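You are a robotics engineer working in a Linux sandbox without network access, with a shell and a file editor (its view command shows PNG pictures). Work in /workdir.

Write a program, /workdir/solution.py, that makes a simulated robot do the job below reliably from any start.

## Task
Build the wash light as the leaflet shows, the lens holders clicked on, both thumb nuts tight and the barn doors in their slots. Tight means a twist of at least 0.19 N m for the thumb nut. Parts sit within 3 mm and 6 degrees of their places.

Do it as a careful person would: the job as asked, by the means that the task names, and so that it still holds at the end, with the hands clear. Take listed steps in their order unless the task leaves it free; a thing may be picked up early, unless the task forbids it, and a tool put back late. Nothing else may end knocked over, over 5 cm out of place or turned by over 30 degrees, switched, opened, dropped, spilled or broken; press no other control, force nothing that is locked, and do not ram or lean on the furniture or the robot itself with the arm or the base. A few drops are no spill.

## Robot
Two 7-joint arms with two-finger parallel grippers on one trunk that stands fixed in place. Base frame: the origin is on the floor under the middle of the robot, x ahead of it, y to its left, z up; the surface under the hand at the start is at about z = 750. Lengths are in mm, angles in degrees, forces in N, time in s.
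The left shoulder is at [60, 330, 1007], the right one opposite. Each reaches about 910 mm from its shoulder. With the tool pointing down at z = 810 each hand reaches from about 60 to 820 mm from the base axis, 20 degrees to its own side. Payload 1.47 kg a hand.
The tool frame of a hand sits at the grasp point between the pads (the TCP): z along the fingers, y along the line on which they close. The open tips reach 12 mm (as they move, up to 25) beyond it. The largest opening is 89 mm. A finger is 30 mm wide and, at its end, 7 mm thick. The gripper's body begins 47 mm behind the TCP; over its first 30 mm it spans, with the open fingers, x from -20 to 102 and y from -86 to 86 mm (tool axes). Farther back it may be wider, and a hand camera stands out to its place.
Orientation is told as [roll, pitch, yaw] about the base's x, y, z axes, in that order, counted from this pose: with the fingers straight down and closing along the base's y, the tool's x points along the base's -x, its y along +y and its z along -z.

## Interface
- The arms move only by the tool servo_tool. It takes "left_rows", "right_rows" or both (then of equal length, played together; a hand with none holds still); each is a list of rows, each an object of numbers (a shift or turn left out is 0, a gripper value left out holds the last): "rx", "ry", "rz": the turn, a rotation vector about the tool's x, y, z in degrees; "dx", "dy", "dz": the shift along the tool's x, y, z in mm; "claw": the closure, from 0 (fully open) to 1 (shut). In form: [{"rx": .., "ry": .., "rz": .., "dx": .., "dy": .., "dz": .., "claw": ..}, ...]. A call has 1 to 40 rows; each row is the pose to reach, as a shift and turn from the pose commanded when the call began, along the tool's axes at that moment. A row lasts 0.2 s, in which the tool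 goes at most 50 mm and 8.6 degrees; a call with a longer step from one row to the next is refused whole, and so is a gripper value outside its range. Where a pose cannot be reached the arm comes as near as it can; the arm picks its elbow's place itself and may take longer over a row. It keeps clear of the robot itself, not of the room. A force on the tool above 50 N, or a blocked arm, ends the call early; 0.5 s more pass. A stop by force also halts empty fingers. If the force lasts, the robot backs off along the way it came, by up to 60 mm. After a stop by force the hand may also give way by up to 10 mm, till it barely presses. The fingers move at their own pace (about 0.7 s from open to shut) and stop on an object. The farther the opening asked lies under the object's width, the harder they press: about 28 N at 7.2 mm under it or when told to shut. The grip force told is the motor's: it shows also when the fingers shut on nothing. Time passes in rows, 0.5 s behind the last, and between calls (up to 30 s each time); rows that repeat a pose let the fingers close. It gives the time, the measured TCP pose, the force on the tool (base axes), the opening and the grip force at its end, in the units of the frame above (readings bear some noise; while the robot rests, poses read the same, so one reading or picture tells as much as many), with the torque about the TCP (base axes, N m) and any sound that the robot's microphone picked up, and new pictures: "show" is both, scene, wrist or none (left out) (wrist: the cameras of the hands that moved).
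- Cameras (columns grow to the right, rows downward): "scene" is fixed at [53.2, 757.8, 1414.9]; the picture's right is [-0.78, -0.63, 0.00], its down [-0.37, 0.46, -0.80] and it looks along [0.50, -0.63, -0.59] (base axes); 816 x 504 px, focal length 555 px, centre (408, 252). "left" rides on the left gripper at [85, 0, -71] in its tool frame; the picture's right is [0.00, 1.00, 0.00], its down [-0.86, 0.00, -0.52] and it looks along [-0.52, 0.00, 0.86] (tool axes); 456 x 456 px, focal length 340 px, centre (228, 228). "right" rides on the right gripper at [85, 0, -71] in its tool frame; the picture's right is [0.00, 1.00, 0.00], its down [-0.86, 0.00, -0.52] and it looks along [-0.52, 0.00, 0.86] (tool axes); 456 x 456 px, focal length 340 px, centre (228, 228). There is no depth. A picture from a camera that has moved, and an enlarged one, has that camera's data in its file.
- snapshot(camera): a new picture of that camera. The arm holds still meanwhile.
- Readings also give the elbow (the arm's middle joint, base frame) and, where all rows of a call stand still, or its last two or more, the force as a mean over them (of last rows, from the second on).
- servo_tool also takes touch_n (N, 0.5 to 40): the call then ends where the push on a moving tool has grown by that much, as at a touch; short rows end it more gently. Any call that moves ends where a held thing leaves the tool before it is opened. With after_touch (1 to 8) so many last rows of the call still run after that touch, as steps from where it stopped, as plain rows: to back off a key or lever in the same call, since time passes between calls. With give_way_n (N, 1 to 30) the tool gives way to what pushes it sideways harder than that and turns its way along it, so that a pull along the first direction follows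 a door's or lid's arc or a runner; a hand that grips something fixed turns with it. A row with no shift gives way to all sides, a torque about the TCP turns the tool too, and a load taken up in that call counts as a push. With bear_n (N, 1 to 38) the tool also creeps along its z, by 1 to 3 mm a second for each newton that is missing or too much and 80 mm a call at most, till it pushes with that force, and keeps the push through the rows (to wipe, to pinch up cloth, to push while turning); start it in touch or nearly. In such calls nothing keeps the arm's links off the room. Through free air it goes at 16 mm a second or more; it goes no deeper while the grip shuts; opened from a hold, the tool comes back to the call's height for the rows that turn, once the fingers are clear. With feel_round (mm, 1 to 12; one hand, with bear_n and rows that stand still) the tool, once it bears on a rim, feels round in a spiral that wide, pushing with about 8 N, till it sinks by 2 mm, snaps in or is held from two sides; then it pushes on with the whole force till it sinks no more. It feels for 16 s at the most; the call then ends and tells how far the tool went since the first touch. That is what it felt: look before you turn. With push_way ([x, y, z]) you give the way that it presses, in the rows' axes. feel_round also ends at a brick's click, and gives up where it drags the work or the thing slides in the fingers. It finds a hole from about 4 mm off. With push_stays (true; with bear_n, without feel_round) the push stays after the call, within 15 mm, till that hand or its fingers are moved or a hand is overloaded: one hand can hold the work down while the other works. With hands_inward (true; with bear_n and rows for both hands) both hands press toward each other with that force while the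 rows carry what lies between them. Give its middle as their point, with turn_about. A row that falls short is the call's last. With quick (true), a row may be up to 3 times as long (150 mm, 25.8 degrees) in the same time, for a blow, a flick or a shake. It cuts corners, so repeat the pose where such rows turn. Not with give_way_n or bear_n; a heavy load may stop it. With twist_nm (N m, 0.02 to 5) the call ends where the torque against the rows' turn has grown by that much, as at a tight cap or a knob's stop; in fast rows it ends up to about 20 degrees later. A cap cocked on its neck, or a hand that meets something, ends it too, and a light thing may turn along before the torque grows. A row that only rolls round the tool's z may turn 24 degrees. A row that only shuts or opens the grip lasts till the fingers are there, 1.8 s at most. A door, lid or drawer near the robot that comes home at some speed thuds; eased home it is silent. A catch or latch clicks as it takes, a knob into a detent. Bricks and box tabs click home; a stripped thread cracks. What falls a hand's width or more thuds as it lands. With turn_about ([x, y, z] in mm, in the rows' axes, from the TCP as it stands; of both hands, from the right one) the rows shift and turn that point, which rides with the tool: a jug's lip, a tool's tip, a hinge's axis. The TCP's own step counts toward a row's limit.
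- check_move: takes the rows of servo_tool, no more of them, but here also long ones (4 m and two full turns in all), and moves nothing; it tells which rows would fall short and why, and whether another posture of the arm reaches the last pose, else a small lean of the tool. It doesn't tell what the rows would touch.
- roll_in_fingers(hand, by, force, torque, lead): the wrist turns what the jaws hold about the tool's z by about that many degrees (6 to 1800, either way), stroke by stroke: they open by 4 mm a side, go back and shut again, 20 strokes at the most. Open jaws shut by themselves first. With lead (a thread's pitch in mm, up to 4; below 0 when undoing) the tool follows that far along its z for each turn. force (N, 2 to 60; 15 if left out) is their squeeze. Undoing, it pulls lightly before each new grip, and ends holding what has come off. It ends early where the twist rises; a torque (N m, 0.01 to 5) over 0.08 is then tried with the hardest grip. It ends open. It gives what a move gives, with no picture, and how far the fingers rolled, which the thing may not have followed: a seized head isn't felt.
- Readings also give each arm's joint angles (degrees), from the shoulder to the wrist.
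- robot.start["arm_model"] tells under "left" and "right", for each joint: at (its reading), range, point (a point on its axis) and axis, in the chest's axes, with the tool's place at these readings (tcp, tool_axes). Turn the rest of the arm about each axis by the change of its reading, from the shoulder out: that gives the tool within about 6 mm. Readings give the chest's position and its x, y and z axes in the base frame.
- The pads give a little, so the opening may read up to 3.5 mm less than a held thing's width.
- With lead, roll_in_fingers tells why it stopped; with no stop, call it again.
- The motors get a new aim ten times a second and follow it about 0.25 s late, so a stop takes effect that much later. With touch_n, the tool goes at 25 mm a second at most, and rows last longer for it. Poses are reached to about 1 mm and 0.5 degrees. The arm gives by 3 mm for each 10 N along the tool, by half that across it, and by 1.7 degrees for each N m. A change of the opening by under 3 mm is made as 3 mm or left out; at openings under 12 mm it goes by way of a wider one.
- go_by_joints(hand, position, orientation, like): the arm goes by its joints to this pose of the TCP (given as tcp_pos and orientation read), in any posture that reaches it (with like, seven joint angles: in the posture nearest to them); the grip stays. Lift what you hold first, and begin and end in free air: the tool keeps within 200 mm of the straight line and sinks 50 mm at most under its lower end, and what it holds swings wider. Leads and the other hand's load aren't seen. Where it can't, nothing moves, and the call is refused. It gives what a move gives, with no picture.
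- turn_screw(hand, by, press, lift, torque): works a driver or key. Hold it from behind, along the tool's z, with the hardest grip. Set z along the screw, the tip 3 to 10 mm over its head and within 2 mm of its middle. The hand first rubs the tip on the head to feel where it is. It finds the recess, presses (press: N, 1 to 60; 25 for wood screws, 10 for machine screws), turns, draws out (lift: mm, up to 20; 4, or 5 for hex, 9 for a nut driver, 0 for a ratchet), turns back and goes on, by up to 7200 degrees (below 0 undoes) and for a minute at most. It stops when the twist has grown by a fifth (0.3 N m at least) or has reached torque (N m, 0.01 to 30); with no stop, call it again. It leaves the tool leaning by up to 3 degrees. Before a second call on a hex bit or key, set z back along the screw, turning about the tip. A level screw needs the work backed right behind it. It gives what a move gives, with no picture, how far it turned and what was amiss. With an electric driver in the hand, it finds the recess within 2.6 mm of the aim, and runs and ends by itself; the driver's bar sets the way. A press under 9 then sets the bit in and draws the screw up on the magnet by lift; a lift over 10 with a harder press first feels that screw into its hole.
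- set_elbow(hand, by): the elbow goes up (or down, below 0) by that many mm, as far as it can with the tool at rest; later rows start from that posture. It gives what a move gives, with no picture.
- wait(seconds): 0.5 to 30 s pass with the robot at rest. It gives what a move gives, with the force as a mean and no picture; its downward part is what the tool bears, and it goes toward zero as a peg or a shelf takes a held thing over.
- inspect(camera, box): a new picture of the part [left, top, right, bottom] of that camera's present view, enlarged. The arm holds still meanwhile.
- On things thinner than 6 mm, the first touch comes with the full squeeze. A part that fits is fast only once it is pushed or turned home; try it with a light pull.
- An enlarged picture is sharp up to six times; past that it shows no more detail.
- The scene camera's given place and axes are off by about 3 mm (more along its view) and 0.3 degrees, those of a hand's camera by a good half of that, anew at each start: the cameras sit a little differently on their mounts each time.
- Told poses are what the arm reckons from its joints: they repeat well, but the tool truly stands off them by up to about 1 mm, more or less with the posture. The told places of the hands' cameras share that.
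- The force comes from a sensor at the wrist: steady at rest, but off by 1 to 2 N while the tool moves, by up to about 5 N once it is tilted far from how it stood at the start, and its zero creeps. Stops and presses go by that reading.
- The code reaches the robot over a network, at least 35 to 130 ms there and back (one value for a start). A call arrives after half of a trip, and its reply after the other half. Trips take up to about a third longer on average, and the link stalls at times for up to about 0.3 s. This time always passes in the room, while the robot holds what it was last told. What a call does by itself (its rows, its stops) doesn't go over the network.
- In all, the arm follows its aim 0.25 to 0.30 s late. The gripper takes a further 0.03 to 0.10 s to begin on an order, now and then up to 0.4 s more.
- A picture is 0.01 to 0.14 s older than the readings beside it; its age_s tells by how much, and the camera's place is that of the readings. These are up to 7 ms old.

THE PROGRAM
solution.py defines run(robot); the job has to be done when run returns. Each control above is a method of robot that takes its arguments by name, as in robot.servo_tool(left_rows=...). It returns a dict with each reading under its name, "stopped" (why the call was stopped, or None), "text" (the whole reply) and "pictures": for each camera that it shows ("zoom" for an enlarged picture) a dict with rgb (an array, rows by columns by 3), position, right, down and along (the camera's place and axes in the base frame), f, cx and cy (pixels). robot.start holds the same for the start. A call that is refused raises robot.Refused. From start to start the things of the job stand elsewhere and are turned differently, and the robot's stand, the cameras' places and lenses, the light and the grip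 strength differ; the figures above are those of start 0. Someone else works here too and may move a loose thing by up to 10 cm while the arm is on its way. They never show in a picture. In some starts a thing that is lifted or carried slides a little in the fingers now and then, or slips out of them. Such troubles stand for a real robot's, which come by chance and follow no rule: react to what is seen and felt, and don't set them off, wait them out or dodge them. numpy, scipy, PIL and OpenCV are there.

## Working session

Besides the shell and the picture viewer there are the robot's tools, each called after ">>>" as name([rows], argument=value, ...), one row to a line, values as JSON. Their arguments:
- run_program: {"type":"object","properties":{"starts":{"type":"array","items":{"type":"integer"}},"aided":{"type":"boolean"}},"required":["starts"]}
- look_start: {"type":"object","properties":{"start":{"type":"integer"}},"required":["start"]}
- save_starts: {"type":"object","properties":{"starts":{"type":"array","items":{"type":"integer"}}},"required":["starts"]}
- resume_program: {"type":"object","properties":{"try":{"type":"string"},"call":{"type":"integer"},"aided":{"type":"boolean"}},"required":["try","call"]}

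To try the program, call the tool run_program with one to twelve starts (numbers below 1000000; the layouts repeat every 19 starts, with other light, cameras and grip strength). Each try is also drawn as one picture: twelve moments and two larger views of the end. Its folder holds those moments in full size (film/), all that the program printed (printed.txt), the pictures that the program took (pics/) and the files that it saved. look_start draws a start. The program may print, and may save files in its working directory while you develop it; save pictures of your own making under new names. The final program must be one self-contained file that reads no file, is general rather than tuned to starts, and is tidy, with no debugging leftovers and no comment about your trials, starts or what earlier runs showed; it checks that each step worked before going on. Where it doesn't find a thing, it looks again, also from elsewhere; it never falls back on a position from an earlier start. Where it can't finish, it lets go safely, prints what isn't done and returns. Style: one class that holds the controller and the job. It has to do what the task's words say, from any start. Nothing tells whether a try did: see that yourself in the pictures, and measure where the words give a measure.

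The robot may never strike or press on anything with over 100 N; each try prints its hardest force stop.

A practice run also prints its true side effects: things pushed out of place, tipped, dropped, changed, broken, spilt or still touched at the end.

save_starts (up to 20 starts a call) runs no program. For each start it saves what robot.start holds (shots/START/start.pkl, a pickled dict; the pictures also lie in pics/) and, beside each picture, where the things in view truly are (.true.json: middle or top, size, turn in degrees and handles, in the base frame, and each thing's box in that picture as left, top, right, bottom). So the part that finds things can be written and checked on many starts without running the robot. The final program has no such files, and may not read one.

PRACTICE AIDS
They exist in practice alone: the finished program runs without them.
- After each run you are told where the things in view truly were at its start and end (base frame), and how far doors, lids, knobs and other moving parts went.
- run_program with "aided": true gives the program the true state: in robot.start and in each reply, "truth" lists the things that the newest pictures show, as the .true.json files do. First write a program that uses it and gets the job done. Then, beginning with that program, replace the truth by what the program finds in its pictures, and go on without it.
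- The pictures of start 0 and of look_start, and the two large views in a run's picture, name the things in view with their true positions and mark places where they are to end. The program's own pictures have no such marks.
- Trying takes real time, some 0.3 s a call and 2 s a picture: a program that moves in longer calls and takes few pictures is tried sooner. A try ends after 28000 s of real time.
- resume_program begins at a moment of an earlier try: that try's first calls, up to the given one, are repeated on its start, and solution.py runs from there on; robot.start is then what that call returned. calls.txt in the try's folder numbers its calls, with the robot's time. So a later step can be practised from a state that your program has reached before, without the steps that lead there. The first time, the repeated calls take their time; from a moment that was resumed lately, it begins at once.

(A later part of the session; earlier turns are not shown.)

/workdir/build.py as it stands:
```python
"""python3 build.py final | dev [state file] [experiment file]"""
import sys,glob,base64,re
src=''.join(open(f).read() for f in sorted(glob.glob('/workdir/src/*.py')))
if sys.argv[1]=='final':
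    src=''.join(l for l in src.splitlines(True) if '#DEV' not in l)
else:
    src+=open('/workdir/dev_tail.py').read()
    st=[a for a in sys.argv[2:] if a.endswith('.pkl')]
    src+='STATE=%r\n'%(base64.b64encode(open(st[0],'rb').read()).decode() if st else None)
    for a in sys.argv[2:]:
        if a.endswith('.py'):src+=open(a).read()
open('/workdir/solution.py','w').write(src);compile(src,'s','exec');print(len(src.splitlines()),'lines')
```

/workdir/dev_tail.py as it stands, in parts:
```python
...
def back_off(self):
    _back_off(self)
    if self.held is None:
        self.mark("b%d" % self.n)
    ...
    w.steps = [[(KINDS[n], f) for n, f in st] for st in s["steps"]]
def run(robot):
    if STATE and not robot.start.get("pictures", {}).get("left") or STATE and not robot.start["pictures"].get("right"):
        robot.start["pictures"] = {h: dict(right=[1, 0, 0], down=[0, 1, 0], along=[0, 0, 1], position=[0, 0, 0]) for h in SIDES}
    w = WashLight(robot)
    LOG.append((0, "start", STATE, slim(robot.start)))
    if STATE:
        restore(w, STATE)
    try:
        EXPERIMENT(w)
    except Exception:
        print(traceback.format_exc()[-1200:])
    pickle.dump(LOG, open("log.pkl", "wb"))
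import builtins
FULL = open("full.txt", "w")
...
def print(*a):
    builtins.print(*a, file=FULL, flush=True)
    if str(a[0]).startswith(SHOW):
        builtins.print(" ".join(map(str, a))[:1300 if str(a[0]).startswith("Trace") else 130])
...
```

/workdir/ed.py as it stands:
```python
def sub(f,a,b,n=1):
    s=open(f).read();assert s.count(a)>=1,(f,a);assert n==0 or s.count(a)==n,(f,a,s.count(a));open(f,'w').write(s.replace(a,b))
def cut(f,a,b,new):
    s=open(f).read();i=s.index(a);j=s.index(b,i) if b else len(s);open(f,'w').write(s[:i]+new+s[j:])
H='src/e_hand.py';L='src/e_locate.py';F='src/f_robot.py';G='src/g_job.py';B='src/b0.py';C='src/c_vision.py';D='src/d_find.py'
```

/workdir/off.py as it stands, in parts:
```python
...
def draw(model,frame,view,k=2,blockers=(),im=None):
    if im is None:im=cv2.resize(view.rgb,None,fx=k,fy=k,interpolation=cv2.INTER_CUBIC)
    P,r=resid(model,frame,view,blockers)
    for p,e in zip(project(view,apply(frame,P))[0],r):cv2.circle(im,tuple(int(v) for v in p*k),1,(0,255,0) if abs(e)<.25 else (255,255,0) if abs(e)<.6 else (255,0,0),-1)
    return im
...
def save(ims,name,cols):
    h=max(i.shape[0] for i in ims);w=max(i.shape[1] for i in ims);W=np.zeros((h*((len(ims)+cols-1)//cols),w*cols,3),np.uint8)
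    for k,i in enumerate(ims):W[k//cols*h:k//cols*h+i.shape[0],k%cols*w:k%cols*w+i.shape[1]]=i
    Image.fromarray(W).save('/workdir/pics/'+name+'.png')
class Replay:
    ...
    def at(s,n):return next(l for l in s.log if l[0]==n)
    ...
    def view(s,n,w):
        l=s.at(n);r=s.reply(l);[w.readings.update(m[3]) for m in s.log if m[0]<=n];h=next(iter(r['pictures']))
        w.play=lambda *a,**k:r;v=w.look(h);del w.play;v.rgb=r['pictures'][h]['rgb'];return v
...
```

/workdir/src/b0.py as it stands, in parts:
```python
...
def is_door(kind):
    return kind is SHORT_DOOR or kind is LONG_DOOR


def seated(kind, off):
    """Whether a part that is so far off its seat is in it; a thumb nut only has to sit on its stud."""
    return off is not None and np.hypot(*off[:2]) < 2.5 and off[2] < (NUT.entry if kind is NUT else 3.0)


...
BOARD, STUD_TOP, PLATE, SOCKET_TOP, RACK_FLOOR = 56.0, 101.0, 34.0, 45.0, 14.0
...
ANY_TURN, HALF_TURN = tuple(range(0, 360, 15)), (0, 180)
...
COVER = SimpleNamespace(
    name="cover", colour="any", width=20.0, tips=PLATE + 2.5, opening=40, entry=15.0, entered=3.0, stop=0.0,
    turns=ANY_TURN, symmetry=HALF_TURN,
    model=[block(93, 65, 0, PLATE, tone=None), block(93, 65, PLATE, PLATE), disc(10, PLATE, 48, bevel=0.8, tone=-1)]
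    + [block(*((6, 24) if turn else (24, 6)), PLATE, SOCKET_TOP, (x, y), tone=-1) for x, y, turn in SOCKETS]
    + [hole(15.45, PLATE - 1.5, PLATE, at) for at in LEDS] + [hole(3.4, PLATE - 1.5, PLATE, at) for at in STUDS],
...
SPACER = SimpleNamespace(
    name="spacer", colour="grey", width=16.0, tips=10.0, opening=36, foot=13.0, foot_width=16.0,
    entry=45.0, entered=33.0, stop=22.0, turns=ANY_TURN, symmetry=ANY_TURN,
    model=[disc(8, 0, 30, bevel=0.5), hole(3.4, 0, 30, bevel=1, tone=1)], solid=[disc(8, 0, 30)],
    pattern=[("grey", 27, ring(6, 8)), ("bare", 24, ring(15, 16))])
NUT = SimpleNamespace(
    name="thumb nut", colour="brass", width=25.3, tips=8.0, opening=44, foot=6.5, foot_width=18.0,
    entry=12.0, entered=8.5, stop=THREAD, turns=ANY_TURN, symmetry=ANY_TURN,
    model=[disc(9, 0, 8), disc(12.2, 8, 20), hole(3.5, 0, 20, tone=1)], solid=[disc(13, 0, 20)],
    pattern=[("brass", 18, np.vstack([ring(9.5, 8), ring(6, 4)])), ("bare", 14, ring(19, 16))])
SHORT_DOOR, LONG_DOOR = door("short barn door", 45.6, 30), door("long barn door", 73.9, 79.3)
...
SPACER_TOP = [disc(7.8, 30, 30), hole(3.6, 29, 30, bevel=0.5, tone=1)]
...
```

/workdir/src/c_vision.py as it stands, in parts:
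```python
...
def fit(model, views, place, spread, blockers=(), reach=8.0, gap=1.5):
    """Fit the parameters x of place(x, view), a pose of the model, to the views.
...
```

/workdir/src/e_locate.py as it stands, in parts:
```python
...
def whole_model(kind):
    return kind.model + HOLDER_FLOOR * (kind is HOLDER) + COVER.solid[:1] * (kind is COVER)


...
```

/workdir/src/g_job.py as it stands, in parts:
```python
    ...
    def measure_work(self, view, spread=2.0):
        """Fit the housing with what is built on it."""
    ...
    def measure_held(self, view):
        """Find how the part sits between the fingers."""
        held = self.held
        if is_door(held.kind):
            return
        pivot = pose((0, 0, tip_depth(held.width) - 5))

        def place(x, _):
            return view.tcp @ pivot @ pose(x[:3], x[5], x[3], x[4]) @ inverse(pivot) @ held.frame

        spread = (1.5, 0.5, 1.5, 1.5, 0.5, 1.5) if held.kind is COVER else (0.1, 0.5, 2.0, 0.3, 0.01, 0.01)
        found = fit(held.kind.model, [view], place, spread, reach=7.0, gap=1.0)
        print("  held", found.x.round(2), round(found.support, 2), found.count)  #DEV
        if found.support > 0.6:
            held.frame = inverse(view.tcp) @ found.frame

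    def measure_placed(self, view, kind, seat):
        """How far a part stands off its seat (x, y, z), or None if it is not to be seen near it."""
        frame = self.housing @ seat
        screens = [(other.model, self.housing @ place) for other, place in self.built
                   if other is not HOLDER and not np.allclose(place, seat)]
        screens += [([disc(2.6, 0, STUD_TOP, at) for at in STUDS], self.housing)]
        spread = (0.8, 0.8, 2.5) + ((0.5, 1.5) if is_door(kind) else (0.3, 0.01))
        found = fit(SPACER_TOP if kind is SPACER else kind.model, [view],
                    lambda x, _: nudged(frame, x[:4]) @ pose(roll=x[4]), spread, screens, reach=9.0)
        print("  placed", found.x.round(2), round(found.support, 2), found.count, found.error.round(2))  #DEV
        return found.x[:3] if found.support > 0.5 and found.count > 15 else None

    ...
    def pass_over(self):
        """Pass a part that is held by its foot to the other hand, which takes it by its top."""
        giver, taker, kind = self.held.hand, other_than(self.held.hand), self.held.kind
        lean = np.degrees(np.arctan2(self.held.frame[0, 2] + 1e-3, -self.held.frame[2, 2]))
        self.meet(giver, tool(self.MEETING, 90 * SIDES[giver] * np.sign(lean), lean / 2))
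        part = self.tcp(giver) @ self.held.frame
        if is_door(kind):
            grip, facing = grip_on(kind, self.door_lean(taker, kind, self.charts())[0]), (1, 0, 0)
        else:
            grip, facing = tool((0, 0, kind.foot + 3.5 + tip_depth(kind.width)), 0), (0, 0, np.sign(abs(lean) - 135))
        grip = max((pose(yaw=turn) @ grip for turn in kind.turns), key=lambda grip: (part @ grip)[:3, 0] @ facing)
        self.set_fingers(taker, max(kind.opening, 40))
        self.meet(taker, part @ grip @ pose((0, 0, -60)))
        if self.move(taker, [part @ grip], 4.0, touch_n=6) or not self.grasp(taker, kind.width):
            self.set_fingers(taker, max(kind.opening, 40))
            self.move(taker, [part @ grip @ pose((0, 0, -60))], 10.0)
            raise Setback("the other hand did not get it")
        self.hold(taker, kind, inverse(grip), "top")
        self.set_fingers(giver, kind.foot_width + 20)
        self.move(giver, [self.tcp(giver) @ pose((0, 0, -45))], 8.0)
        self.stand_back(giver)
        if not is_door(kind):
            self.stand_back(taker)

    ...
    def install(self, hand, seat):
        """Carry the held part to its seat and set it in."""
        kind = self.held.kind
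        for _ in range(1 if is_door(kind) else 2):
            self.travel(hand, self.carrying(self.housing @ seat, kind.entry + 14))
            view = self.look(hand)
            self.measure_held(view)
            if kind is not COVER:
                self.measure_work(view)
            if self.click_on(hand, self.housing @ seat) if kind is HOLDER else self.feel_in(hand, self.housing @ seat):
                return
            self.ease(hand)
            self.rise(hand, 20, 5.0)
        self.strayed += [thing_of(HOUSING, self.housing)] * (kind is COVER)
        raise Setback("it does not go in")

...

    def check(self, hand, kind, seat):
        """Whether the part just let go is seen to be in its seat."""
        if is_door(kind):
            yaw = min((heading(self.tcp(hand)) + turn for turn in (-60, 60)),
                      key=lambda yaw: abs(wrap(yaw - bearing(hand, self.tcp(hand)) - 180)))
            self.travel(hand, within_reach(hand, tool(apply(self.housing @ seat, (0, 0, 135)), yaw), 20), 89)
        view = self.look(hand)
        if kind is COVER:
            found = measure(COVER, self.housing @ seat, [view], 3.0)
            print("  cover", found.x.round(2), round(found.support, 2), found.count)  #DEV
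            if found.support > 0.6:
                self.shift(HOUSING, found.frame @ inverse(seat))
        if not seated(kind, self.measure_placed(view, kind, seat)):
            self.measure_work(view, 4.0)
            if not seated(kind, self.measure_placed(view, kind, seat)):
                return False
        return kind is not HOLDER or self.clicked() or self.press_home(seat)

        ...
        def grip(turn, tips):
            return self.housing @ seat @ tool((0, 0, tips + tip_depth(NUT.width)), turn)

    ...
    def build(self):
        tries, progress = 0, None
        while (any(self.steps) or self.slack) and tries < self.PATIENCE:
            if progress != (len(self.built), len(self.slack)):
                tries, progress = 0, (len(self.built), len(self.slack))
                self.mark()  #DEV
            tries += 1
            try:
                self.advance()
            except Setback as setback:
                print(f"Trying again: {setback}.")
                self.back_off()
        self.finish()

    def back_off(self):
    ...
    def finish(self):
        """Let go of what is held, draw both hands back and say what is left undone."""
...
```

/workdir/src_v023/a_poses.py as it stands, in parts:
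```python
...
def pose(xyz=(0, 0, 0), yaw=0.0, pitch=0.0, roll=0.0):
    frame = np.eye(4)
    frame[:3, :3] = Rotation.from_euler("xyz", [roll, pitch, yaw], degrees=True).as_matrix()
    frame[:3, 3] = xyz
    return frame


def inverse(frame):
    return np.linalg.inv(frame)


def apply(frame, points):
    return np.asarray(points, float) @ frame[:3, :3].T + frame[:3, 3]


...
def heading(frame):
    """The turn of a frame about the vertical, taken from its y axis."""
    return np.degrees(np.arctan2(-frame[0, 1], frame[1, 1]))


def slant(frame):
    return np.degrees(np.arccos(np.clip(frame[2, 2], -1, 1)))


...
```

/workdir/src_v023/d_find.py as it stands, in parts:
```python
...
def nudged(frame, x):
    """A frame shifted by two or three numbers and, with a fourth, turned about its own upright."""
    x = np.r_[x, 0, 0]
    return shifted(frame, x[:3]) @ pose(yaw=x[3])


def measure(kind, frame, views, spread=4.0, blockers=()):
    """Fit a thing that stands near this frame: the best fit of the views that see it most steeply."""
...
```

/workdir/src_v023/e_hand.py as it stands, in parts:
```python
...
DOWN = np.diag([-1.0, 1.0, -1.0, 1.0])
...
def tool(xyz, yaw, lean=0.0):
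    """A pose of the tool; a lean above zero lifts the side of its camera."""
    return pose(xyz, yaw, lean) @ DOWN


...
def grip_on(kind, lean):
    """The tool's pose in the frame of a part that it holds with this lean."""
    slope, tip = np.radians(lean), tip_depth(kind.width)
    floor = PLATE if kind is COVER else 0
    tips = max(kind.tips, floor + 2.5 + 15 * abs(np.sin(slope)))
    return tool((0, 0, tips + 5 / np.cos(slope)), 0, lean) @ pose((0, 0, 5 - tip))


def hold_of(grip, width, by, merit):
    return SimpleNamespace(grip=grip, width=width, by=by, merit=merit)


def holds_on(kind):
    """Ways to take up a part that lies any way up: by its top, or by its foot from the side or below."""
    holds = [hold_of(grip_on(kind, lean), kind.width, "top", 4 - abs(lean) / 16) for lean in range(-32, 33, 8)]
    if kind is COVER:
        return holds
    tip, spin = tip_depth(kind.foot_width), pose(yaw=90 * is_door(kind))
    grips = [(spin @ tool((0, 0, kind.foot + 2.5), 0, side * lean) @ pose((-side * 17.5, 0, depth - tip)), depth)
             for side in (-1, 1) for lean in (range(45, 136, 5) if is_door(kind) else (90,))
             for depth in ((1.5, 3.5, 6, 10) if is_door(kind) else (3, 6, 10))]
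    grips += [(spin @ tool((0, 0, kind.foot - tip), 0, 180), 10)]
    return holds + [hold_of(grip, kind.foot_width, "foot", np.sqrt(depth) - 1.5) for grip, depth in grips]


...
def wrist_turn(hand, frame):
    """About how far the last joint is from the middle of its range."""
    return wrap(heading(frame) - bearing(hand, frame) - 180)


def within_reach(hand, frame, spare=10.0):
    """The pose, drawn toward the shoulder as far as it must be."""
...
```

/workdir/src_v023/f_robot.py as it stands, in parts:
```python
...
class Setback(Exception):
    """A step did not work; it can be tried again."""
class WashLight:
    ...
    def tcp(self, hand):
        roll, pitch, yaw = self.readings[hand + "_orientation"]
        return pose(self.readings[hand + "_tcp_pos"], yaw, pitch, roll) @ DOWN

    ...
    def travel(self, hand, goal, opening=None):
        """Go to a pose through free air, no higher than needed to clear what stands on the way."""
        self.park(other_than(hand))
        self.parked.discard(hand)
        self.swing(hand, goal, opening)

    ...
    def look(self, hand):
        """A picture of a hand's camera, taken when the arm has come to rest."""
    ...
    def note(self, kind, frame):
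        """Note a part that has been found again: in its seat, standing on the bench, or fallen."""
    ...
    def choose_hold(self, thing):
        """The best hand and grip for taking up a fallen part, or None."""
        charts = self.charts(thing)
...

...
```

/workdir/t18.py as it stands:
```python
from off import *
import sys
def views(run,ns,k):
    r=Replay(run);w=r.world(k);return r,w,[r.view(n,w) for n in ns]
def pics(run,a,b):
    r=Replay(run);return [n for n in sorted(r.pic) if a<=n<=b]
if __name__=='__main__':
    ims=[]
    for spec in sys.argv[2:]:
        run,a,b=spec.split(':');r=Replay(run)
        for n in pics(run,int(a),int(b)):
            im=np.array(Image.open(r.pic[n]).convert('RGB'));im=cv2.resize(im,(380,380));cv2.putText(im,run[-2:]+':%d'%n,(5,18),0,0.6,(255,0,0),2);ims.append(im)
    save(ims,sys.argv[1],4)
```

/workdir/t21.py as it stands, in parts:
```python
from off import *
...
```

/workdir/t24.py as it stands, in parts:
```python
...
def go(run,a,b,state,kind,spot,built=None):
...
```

```bash
cd /workdir; cat > t25.py <<'E'
from t24 import *
r,w,vs,f=go('023_start22',215,225,'b214',COVER,(524,140,882))
print([t for t in r.at(220)[3]['truth'] if t['name'].split()[-1] in('cover','housing','spacer') or 'cover' in t['name']])
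print(w.housing[:3,3],heading(w.housing))
ims=[draw(whole_model(COVER),f,v,1) if f is not None else v.rgb for v in vs];save(ims,'m1',3)
if f is not None:
    w.note(COVER,f);t=w.loose[-1];h=w.choose_hold(t);print(t.base and t.base.name,h and (h.hand,h.by,h.score,slant(f@h.grip@DOWN)))
E
python3 t25.py
```

```text
  locate 1.09 [530. 154. 815.] 30
023_start22 215 225 5  9 [530.1 153.7 814.5]
[{'name': 'wash light housing', 'centre': [561.0, 84.0, 800.0], 'yaw': -93.0, 'tilt': 0}, {'name': 'front cover', 'centre': [529.0, 157.0, 820.0], 'yaw': 113.0, 'tilt': 30}, {'name': 'cover spacer', 'centre': [546.0, 25.0, 821.0], 'yaw': 77.0, 'tilt': 0}, {'name': 'cover spacer', 'centre': [553.0, 145.0, 821.0], 'yaw': 166.0, 'tilt': 0}]
[548.99  84.62 749.8 ] -93.05766768101213
  noted cover [530. 154. 815.] tilt 30
housing ('left', 'top', np.float64(18.8104068859355), np.float64(3.011245144606253))
```

View /workdir/pics/m1.png

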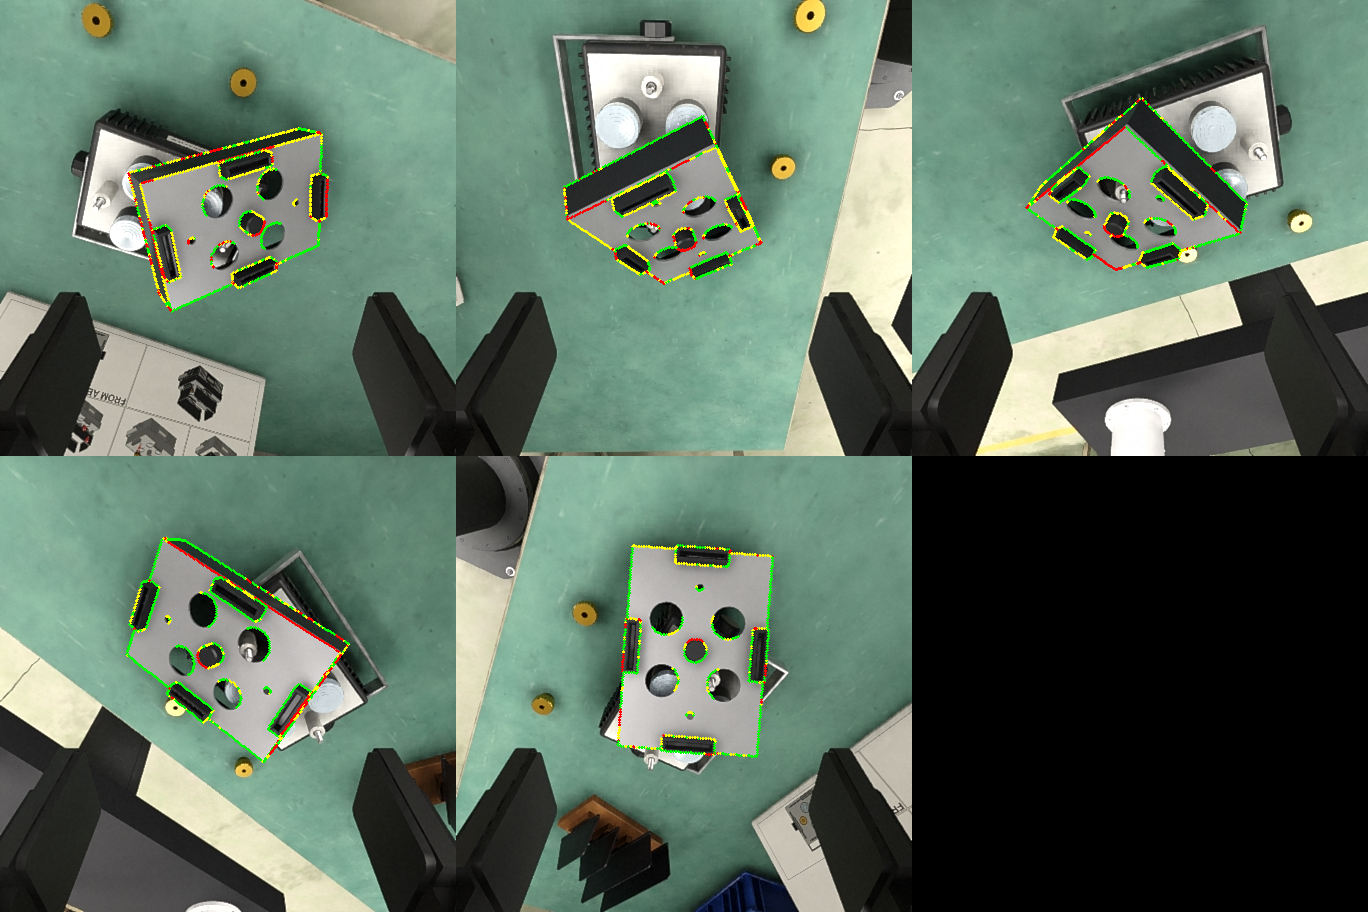

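```bash
cd /workdir; python3 - <<'E'
from ed import *
sub(G,'''        spread = (0.8, 0.8, 2.5) + ((0.5, 1.5) if is_door(kind) else (0.3, 0.01))
        found = fit(SPACER_TOP if kind is SPACER else kind.model, [view],
                    lambda x, _: nudged(frame, x[:4]) @ pose(roll=x[4]), spread, screens, reach=9.0)''','''        spread = (0.8, 0.05, 2.5, 0.5, 1.5) if is_door(kind) else (0.8, 0.8, 2.5, 0.3, 0.01)
        found = fit(SPACER_TOP if kind is SPACER else kind.model, [view],
                    lambda x, _: frame @ pose(x[:3], x[3], 0, x[4]), spread, screens, reach=9.0)''')
cut(G,'''        if is_door(kind):
            yaw = min((heading''','''        view = self.look(hand)
        if kind is COVER:
            found = measure(COVER''','''        if is_door(kind):
            self.travel(hand, self.facing(hand, self.housing @ seat), 89)
''')
sub(G,'''    def check(self, hand''','''    def facing(self, hand, door):
        """A pose from which a hand's camera sees the face of a door, with little turning of the wrist."""
        def merit(frame):
            eye, turn = apply(inverse(door) @ frame, self.mounts[hand][:3, 3]), wrist_turn(hand, frame)
            return abs(eye[1]) - abs(turn - wrist_turn(hand, self.tcp(hand))) / 4 - 9 * max(0, abs(turn) - 140)

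        return max((within_reach(hand, door @ tool((0, 0, 135), turn) @ pose((25, 0, 0)), 20) for turn in ANY_TURN),
                   key=merit)

    def check(self, hand''')
cut(G,'''        spread = (1.5, 0.5, 1.5, 1.5, 0.5, 1.5) if held.kind''','''    def measure_placed''','''        spread = (1.5, 0.5, 1.5, 1.5, 0.5, 1.5) if held.kind is COVER else (0.1, 0.5, 2.0, 0.3, 0.01, 0.01)
        found = fit(held.kind.model, [view], place, spread, reach=7.0, gap=1.0)
        print("  held", found.x.round(2), round(found.support, 2), found.count)  #DEV
        if found.support < 0.5:
            held.by = "side"
            raise Setback("it has shifted between the fingers")
        held.frame = inverse(view.tcp) @ found.frame

''')
sub(H,'''    floor = PLATE if kind is COVER else 0
''','''    floor = PLATE if kind is COVER else 39 * is_door(kind)
''')
sub(H,'''    holds = [hold_of(grip_on(kind, lean), kind.width, "top", 4 - abs(lean) / 16) for lean in range(-32, 33, 8)]
    if kind is COVER:
        return holds
''','''    holds = [hold_of(grip_on(kind, lean), kind.width, "top", 4 - abs(lean) / (6 if kind is COVER else 16))
             for lean in range(-32, 33, 8)]
    if kind is COVER:
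        return holds
''')
sub(G,'''            except Setback as setback:
                print(f"Trying again: {setback}.")
                self.back_off()
        self.finish()
''','''            except (Setback, ValueError, LookupError) as setback:
                isinstance(setback, Setback) or print(traceback.format_exc()[-1200:])  #DEV
                print(f"Trying again: {setback}.")
                self.back_off()
''')
sub(G,'''def run(robot):
    WashLight(robot).build()
''','''def run(robot):
    job = WashLight(robot)
    try:
        job.build()
    finally:
        job.finish()
''')
sub('dev_tail.py','''        print(traceback.format_exc()[-1200:])
    pickle''','''        print(traceback.format_exc()[-1200:])
    w.finish()
    pickle''')
E
cat > t26.py <<'E'
from off import *
from t18 import *
for run,a,b,st,seat in (('023_start24',434,444,'b434',pose((86,0,89),90)),('023_start30',451,461,'b451',pose((-86,0,89),90))):
    r,w,vs=views(run,pics(run,a,b),st)
    for v in vs:
        print('eye',apply(inverse(w.housing@seat),v.camera[:3,3]).round());w.measure_placed(v,SHORT_DOOR,seat)
        try:w.measure_work(v,4.);w.measure_placed(v,SHORT_DOOR,seat)
        except Setback:pass
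    w.readings.update(r.at(a-2)[3])
    f=w.facing('right',w.housing@seat);print('facing',f[:3,3],heading(f),wrist_turn('right',f),apply(inverse(w.housing@seat)@f,w.mounts['right'][:3,3]))
E
python3 t26.py; python3 t21.py | head -8
```

```text
eye [ 22. -32. 205.]
  placed [0.62 0.03 0.39 0.01 0.38] 0.83 101 [0.19 0.05 0.52 0.12 0.11]
  work [ 0.    0.    0.02 -0.  ] 0.88 708 [0.05 0.04 0.1  0.03]
  placed [0.62 0.03 0.38 0.01 0.38] 0.83 101 [0.19 0.05 0.52 0.12 0.11]
eye [  2. 206. 240.]
  placed [ 0.32  0.01  0.87 -0.05 -2.1 ] 0.95 166 [0.1  0.05 0.28 0.26 0.31]
  work [-0.75  0.02  0.02  0.03] 0.86 718 [0.05 0.04 0.13 0.04]
  placed [ 0.45 -0.    1.47 -0.06 -2.11] 0.95 165 [0.1  0.05 0.28 0.26 0.3 ]
eye [111.  98. 241.]
  placed [ 2.24 -0.01  4.43 -0.06 -2.58] 0.69 117 [0.24 0.05 0.45 0.16 0.22]
  work [0.72 0.34 0.22 0.01] 0.87 752 [0.05 0.06 0.12 0.04]
  placed [ 1.52 -0.01  2.58 -0.01 -2.3 ] 0.69 118 [0.25 0.05 0.47 0.16 0.23]
eye [ 12. -21. 240.]
  placed [-0.    0.02  1.06 -0.03  0.31] 0.93 97 [0.23 0.05 0.94 0.12 0.11]
  work [-0.28 -0.56  0.19 -0.03] 0.88 727 [0.05 0.04 0.11 0.04]
  placed [ 0.49  0.01  0.32 -0.01  0.32] 0.95 99 [0.23 0.05 0.93 0.12 0.11]
eye [-141.  -37.  241.]
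  placed [0.09 0.01 0.6  0.14 0.17] 0.96 148 [0.48 0.05 0.79 0.11 0.15]
  work [ 0.01 -0.39  0.76  0.02] 0.86 762 [0.07 0.1  0.15 0.05]
  placed [-0.04  0.01  0.59  0.15  0.18] 0.95 146 [0.49 0.05 0.8  0.11 0.15]
eye [-173.  112.  239.]
  placed [-0.81 -0.01 -0.36 -0.38 -1.39] 0.9 150 [0.36 0.05 0.46 0.16 0.25]
  work [-0.28  0.27 -0.03  0.02] 0.84 707 [0.05 0.11 0.15 0.05]
  placed [-1.19 -0.01  0.38 -0.41 -1.1 ] 0.87 144 [0.37 0.05 0.49 0.17 0.27]
facing [ 705.14 -165.41  973.97] -29.8803147173572 135.8071779928211 [ 13.96 129.2  206.27]
eye [-18.  19. 210.]
  placed [-0.22 -0.03  0.63  0.32 -0.22] 0.84 87 [0.23 0.05 0.83 0.11 0.11]
  work [-0.   -0.   -0.45  0.  ] 0.78 611 [0.06 0.04 0.11 0.04]
  placed [-0.21 -0.03  0.63  0.32 -0.22] 0.84 87 [0.23 0.05 0.83 0.11 0.11]
eye [  18. -225.  244.]
  placed [-0.32  0.01  1.56  0.32  2.57] 0.91 148 [0.12 0.05 0.3  0.28 0.35]
  work [-0.43  0.8   0.33  0.1 ] 0.76 618 [0.08 0.05 0.14 0.04]
  placed [0.65 0.01 1.07 0.28 2.6 ] 0.87 145 [0.12 0.05 0.31 0.28 0.35]
eye [-110. -119.  243.]
  placed [-0.07 -0.   -1.95  0.06  0.52] 0.78 124 [0.25 0.05 0.52 0.2  0.29]
  work [ 0.51  0.11 -0.18 -0.13] 0.75 581 [0.07 0.07 0.15 0.04]
  placed [ 0.12 -0.   -1.77  0.14  0.74] 0.8 128 [0.26 0.05 0.55 0.21 0.31]
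eye [-27.  -3. 244.]
  placed [ 0.36 -0.   -0.69  0.19  0.  ] 0.98 79 [0.58 0.05 1.74 0.12 0.09]
  work [ 0.05 -0.25 -0.   -0.04] 0.81 610 [0.05 0.04 0.13 0.04]
  placed [ 0.19 -0.   -1.22  0.23  0.02] 0.99 80 [0.58 0.05 1.74 0.12 0.09]
eye [132.  24. 245.]
  placed [ 0.95 -0.03 -2.19  0.53  0.35] 0.9 147 [0.62 0.05 0.92 0.11 0.12]
  work [-0.29 -0.92 -0.41  0.16] 0.69 583 [0.08 0.09 0.17 0.05]
  placed [ 0.19 -0.01 -1.18  0.41 -0.01] 0.93 151 [0.6  0.05 0.97 0.11 0.12]
eye [ 181. -111.  244.]
  placed [ 0.93  0.01 -0.23 -0.44  0.86] 0.89 147 [0.36 0.05 0.47 0.15 0.25]
  work [-0.27 -0.17 -0.22 -0.02] 0.76 590 [0.07 0.14 0.19 0.06]
  placed [ 1.17  0.01 -0.05 -0.47  0.83] 0.89 148 [0.37 0.05 0.48 0.15 0.25]
facing [632.55  11.9  973.78] -9.853414123379254 139.30285572946696 [ -10.87 -141.03  209.65]
[604.83  21.18 749.59] -174.90264542609006 [ 625.01 -242.61  750.  ] -85.27141120733674
long barn door [599.68  78.95 838.59] ('right', np.float64(11.188070666315252))
long barn door [609.99 -36.59 838.59] ('right', np.float64(12.48463246051771))
short barn door [690.49  28.82 838.59] ('left', np.float64(7.254981441610942))
short barn door [519.17  13.54 838.59] ('right', np.float64(12.48463246051771))
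```

```bash
cd /workdir; python3 - <<'E'
from ed import *
sub(G,'''        if found.support < 0.5:
            held.by = "side"
            raise Setback("it has shifted between the fingers")
        held.frame = inverse(view.tcp) @ found.frame
''','''        if found.support < 0.4:
            held.by = "side"
            raise Setback("it has shifted between the fingers")
        if found.support > 0.6:
            held.frame = inverse(view.tcp) @ found.frame
''')
sub(B,'''    return off is not None and np.hypot(*off[:2]) < 2.5 and off[2] < (NUT.entry if kind is NUT else 3.0)''','''    proud = NUT.entry if kind is NUT else 4.5 if is_door(kind) else 3.0
    return off is not None and np.hypot(*off[:2]) < 2.8 and off[2] < proud''')
E
python3 - <<'E'
import glob,re,collections,numpy as np
S=collections.defaultdict(list)
for f in sorted(glob.glob('/workdir/runs/01[4-7]*/printed.txt')):
    kind=None
    for l in open(f):
        m=re.match(r'\d+ (lens holder|lens|spacer|cover|thumb nut|short barn door|long barn door) ',l)
        if m:kind=m.group(1)
        m=re.match(r'  held \[(.*)\] (\S+) (\d+)',l)
        if m:S[kind].append((float(m.group(2)),int(m.group(3)),f[14:25],m.group(1)))
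for k,v in S.items():
    v.sort();print(k,len(v),[x[0] for x in v[:8]])
E
python3 build.py dev
```

```text
lens holder 67 [0.43, 0.71, 0.74, 0.76, 0.76, 0.82, 0.82, 0.84]
lens 60 [0.61, 0.73, 0.74, 0.77, 0.77, 0.79, 0.79, 0.82]
spacer 39 [0.56, 0.85, 0.89, 0.91, 0.92, 0.93, 0.93, 0.94]
cover 12 [0.83, 0.84, 0.86, 0.87, 0.87, 0.89, 0.89, 0.89]
thumb nut 25 [0.33, 0.43, 0.78, 0.8, 0.82, 0.82, 0.84, 0.85]
2006 lines
```

```bash
cd /workdir; grep -n -B5 -A6 -E "^  held .* 0\.(33|43) " runs/01[4-7]*/printed.txt | cut -c1-200 | cut -d/ -f2- | sed 's/printed.txt//' | head -50
```

```text
014_start19/-75-mark 5 call 130 t 289.8
014_start19/-76-5 lens left [ 396. -219.] 0 105 345
014_start19/-77-  spot [1.6 1.9] 0.96 82
014_start19/-78-  [134] grip [397.8, -216.7, 781.6] F [-0.2, -0.5, 0.0] w 35.3 j [ 56  46   3  81  -2  53 -15] 
014_start19/-79-  held [-0.34 -0.28 -0.19 -0.05  0.   -0.  ] 0.87 85
014_start19/:80:  held [ 0.33 -0.02 -0.23 -0.1   0.    0.  ] 0.87 84
014_start19/-81-  work [ 0.07 -0.37 -0.12  0.04] 0.91 306 [0.04 0.05 0.1  0.06]
014_start19/-82-  [141] down -0.9 off [-0.4 -0. ] [504.3, 65.0, 850.1] F [-0.3, 0.0, 1.9] w 35.3 j [ 58  20 -29 115  12  48 103] 
014_start19/-83-  [142] bear [504.3, 64.9, 850.1] F [0.2, -0.7, 2.4] w 35.3 j [ 58  19 -29 115  12  48 103] 
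014_start19/-84-  end -0.9
014_start19/-85-  work [-0.13 -0.12  0.06  0.06] 0.89 362 [0.04 0.05 0.1  0.06]
014_start19/-86-mark 6 call 145 t 319.5
--
014_start22/-19-  work [-0.   -0.21  0.21 -0.01] 0.98 399 [0.03 0.04 0.07 0.04]
014_start22/-20-mark 1 call 62 t 149.5
014_start22/-21-1 lens holder left [470. 269.] 0 150 120
014_start22/-22-  spot [-0.2 -0.2] 1.0 99
014_start22/-23-  [67] grip [469.0, 267.9, 780.5] F [0.5, -0.1, -0.3] w 35.2 j [ 21  10 -12 141   4  30 -24] 
014_start22/:24:  held [-0.34 -0.26  0.33  0.01 -0.   -0.  ] 1.0 81
014_start22/-25-  held [-1.67  0.01  2.84  0.4  -0.    0.  ] 0.88 76
014_start22/-26-  work [ 0.12 -0.46 -0.22 -0.03] 0.94 272 [0.04 0.04 0.07 0.05]
014_start22/-27-  [73] down 0.4 off [-0.5  0. ] [574.9, 53.3, 840.1] F [1.0, 0.0, 0.1] w 35.2 j [  24   30    5   98   -4   52 -122] 
014_start22/-28-   [74] servo_tool stopped=None heard=snap
014_start22/-29-  [74] bear [576.2, 53.7, 836.2] F [0.0, 0.9, 19.3] w 35.2 j [  24   30    5   99   -4   51 -122] heard: snap
014_start22/-30-  [75] bear [576.2, 53.7, 836.2] F [2.7, -0.7, 1.9] w 34.8 j [  24   30    5   99   -4   51 -122] 
--
015_start20/-72-mark 6 call 145 t 331.7
015_start20/-73-6 lens left [351. -91.] 0 75 180
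015_start20/-74-  spot [0.7 0.9] 0.96 82
015_start20/-75-  spot [-0.   0.2] 0.95 94
015_start20/-76-  [150] grip [351.1, -90.4, 783.8] F [0.4, 0.8, -0.2] w 35.6 j [ 19  29  38 118 -27  41 -31] 
015_start20/:77:  held [ 0.43  0.11 -0.51 -0.05 -0.   -0.  ] 0.89 89
015_start20/-78-  work [ 0.43  0.25 -0.46 -0.13] 0.86 297 [0.03 0.05 0.09 0.05]
015_start20/-79-  [155] down 5.8 off [ 0.5 -0.3] [379.4, 85.8, 857.1] F [0.0, 0.6, -0.3] w 35.6 j [ -1  -4  38 141   4  42 -54] 
015_start20/-80-  [156] bear 5 {'give_way_n': 1} [378.4, 86.4, 854.9] F [0.6, 0.4, -0.7] w 35.6 j [ -1  -4  38 141   4  42 -54] 
015_start20/-81-  [157] bear 8 {'feel_round': 3} [378.0, 86.7, 852.0] F [0.5, 0.2, 0.9] w 35.6 j [  0  -4  38 142   4  40 -53] the left : [-1.2, 0.7, 0.3] stopped in row 10 (left hand)
015_start20/-82-  end 0.7
015_start20/-83-  placed [-0.32  0.6   0.14  0.   -0.  ] 0.79 67 [0.11 0.31 0.62 0.3  0.01]
--
015_start24/-87-mark 8 call 170 t 378.5
015_start24/-88-8 spacer right [484. 146.] 0 255 330
015_start24/-89-  spot [-0.3  0.3] 1.0 81
015_start24/-90-  spot [0.2 0.2] 0.98 79
015_start24/-91-  [175] grip [483.4, 146.4, 795.0] F [-0.1, -0.4, 0.3] w 16.0 j [ 36  45  16  83 -14  55 -18] 
015_start24/:92:  held [-0.36 -0.07  0.33 -0.03  0.   -0.  ] 0.96 48
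015_start24/-93-  work [-0.25 -0.07  0.05 -0.01] 0.84 262 [0.07 0.06 0.14 0.06]
015_start24/-94-  [181] down 12.0 off [0.7 0.2] [727.9, -162.9, 863.4] F [0.4, -0.4, 0.3] w 15.7 j [   2   54   23   57  -19   72 -113] 
015_start24/-95-  end 12.0
015_start24/-96-  placed [ 0.38  0.06 -0.73  0.   -0.  ] 0.65 53 [0.4  0.37 0.99 0.3  0.01]
015_start24/-97-mark 9 call 184 t 408.0
```

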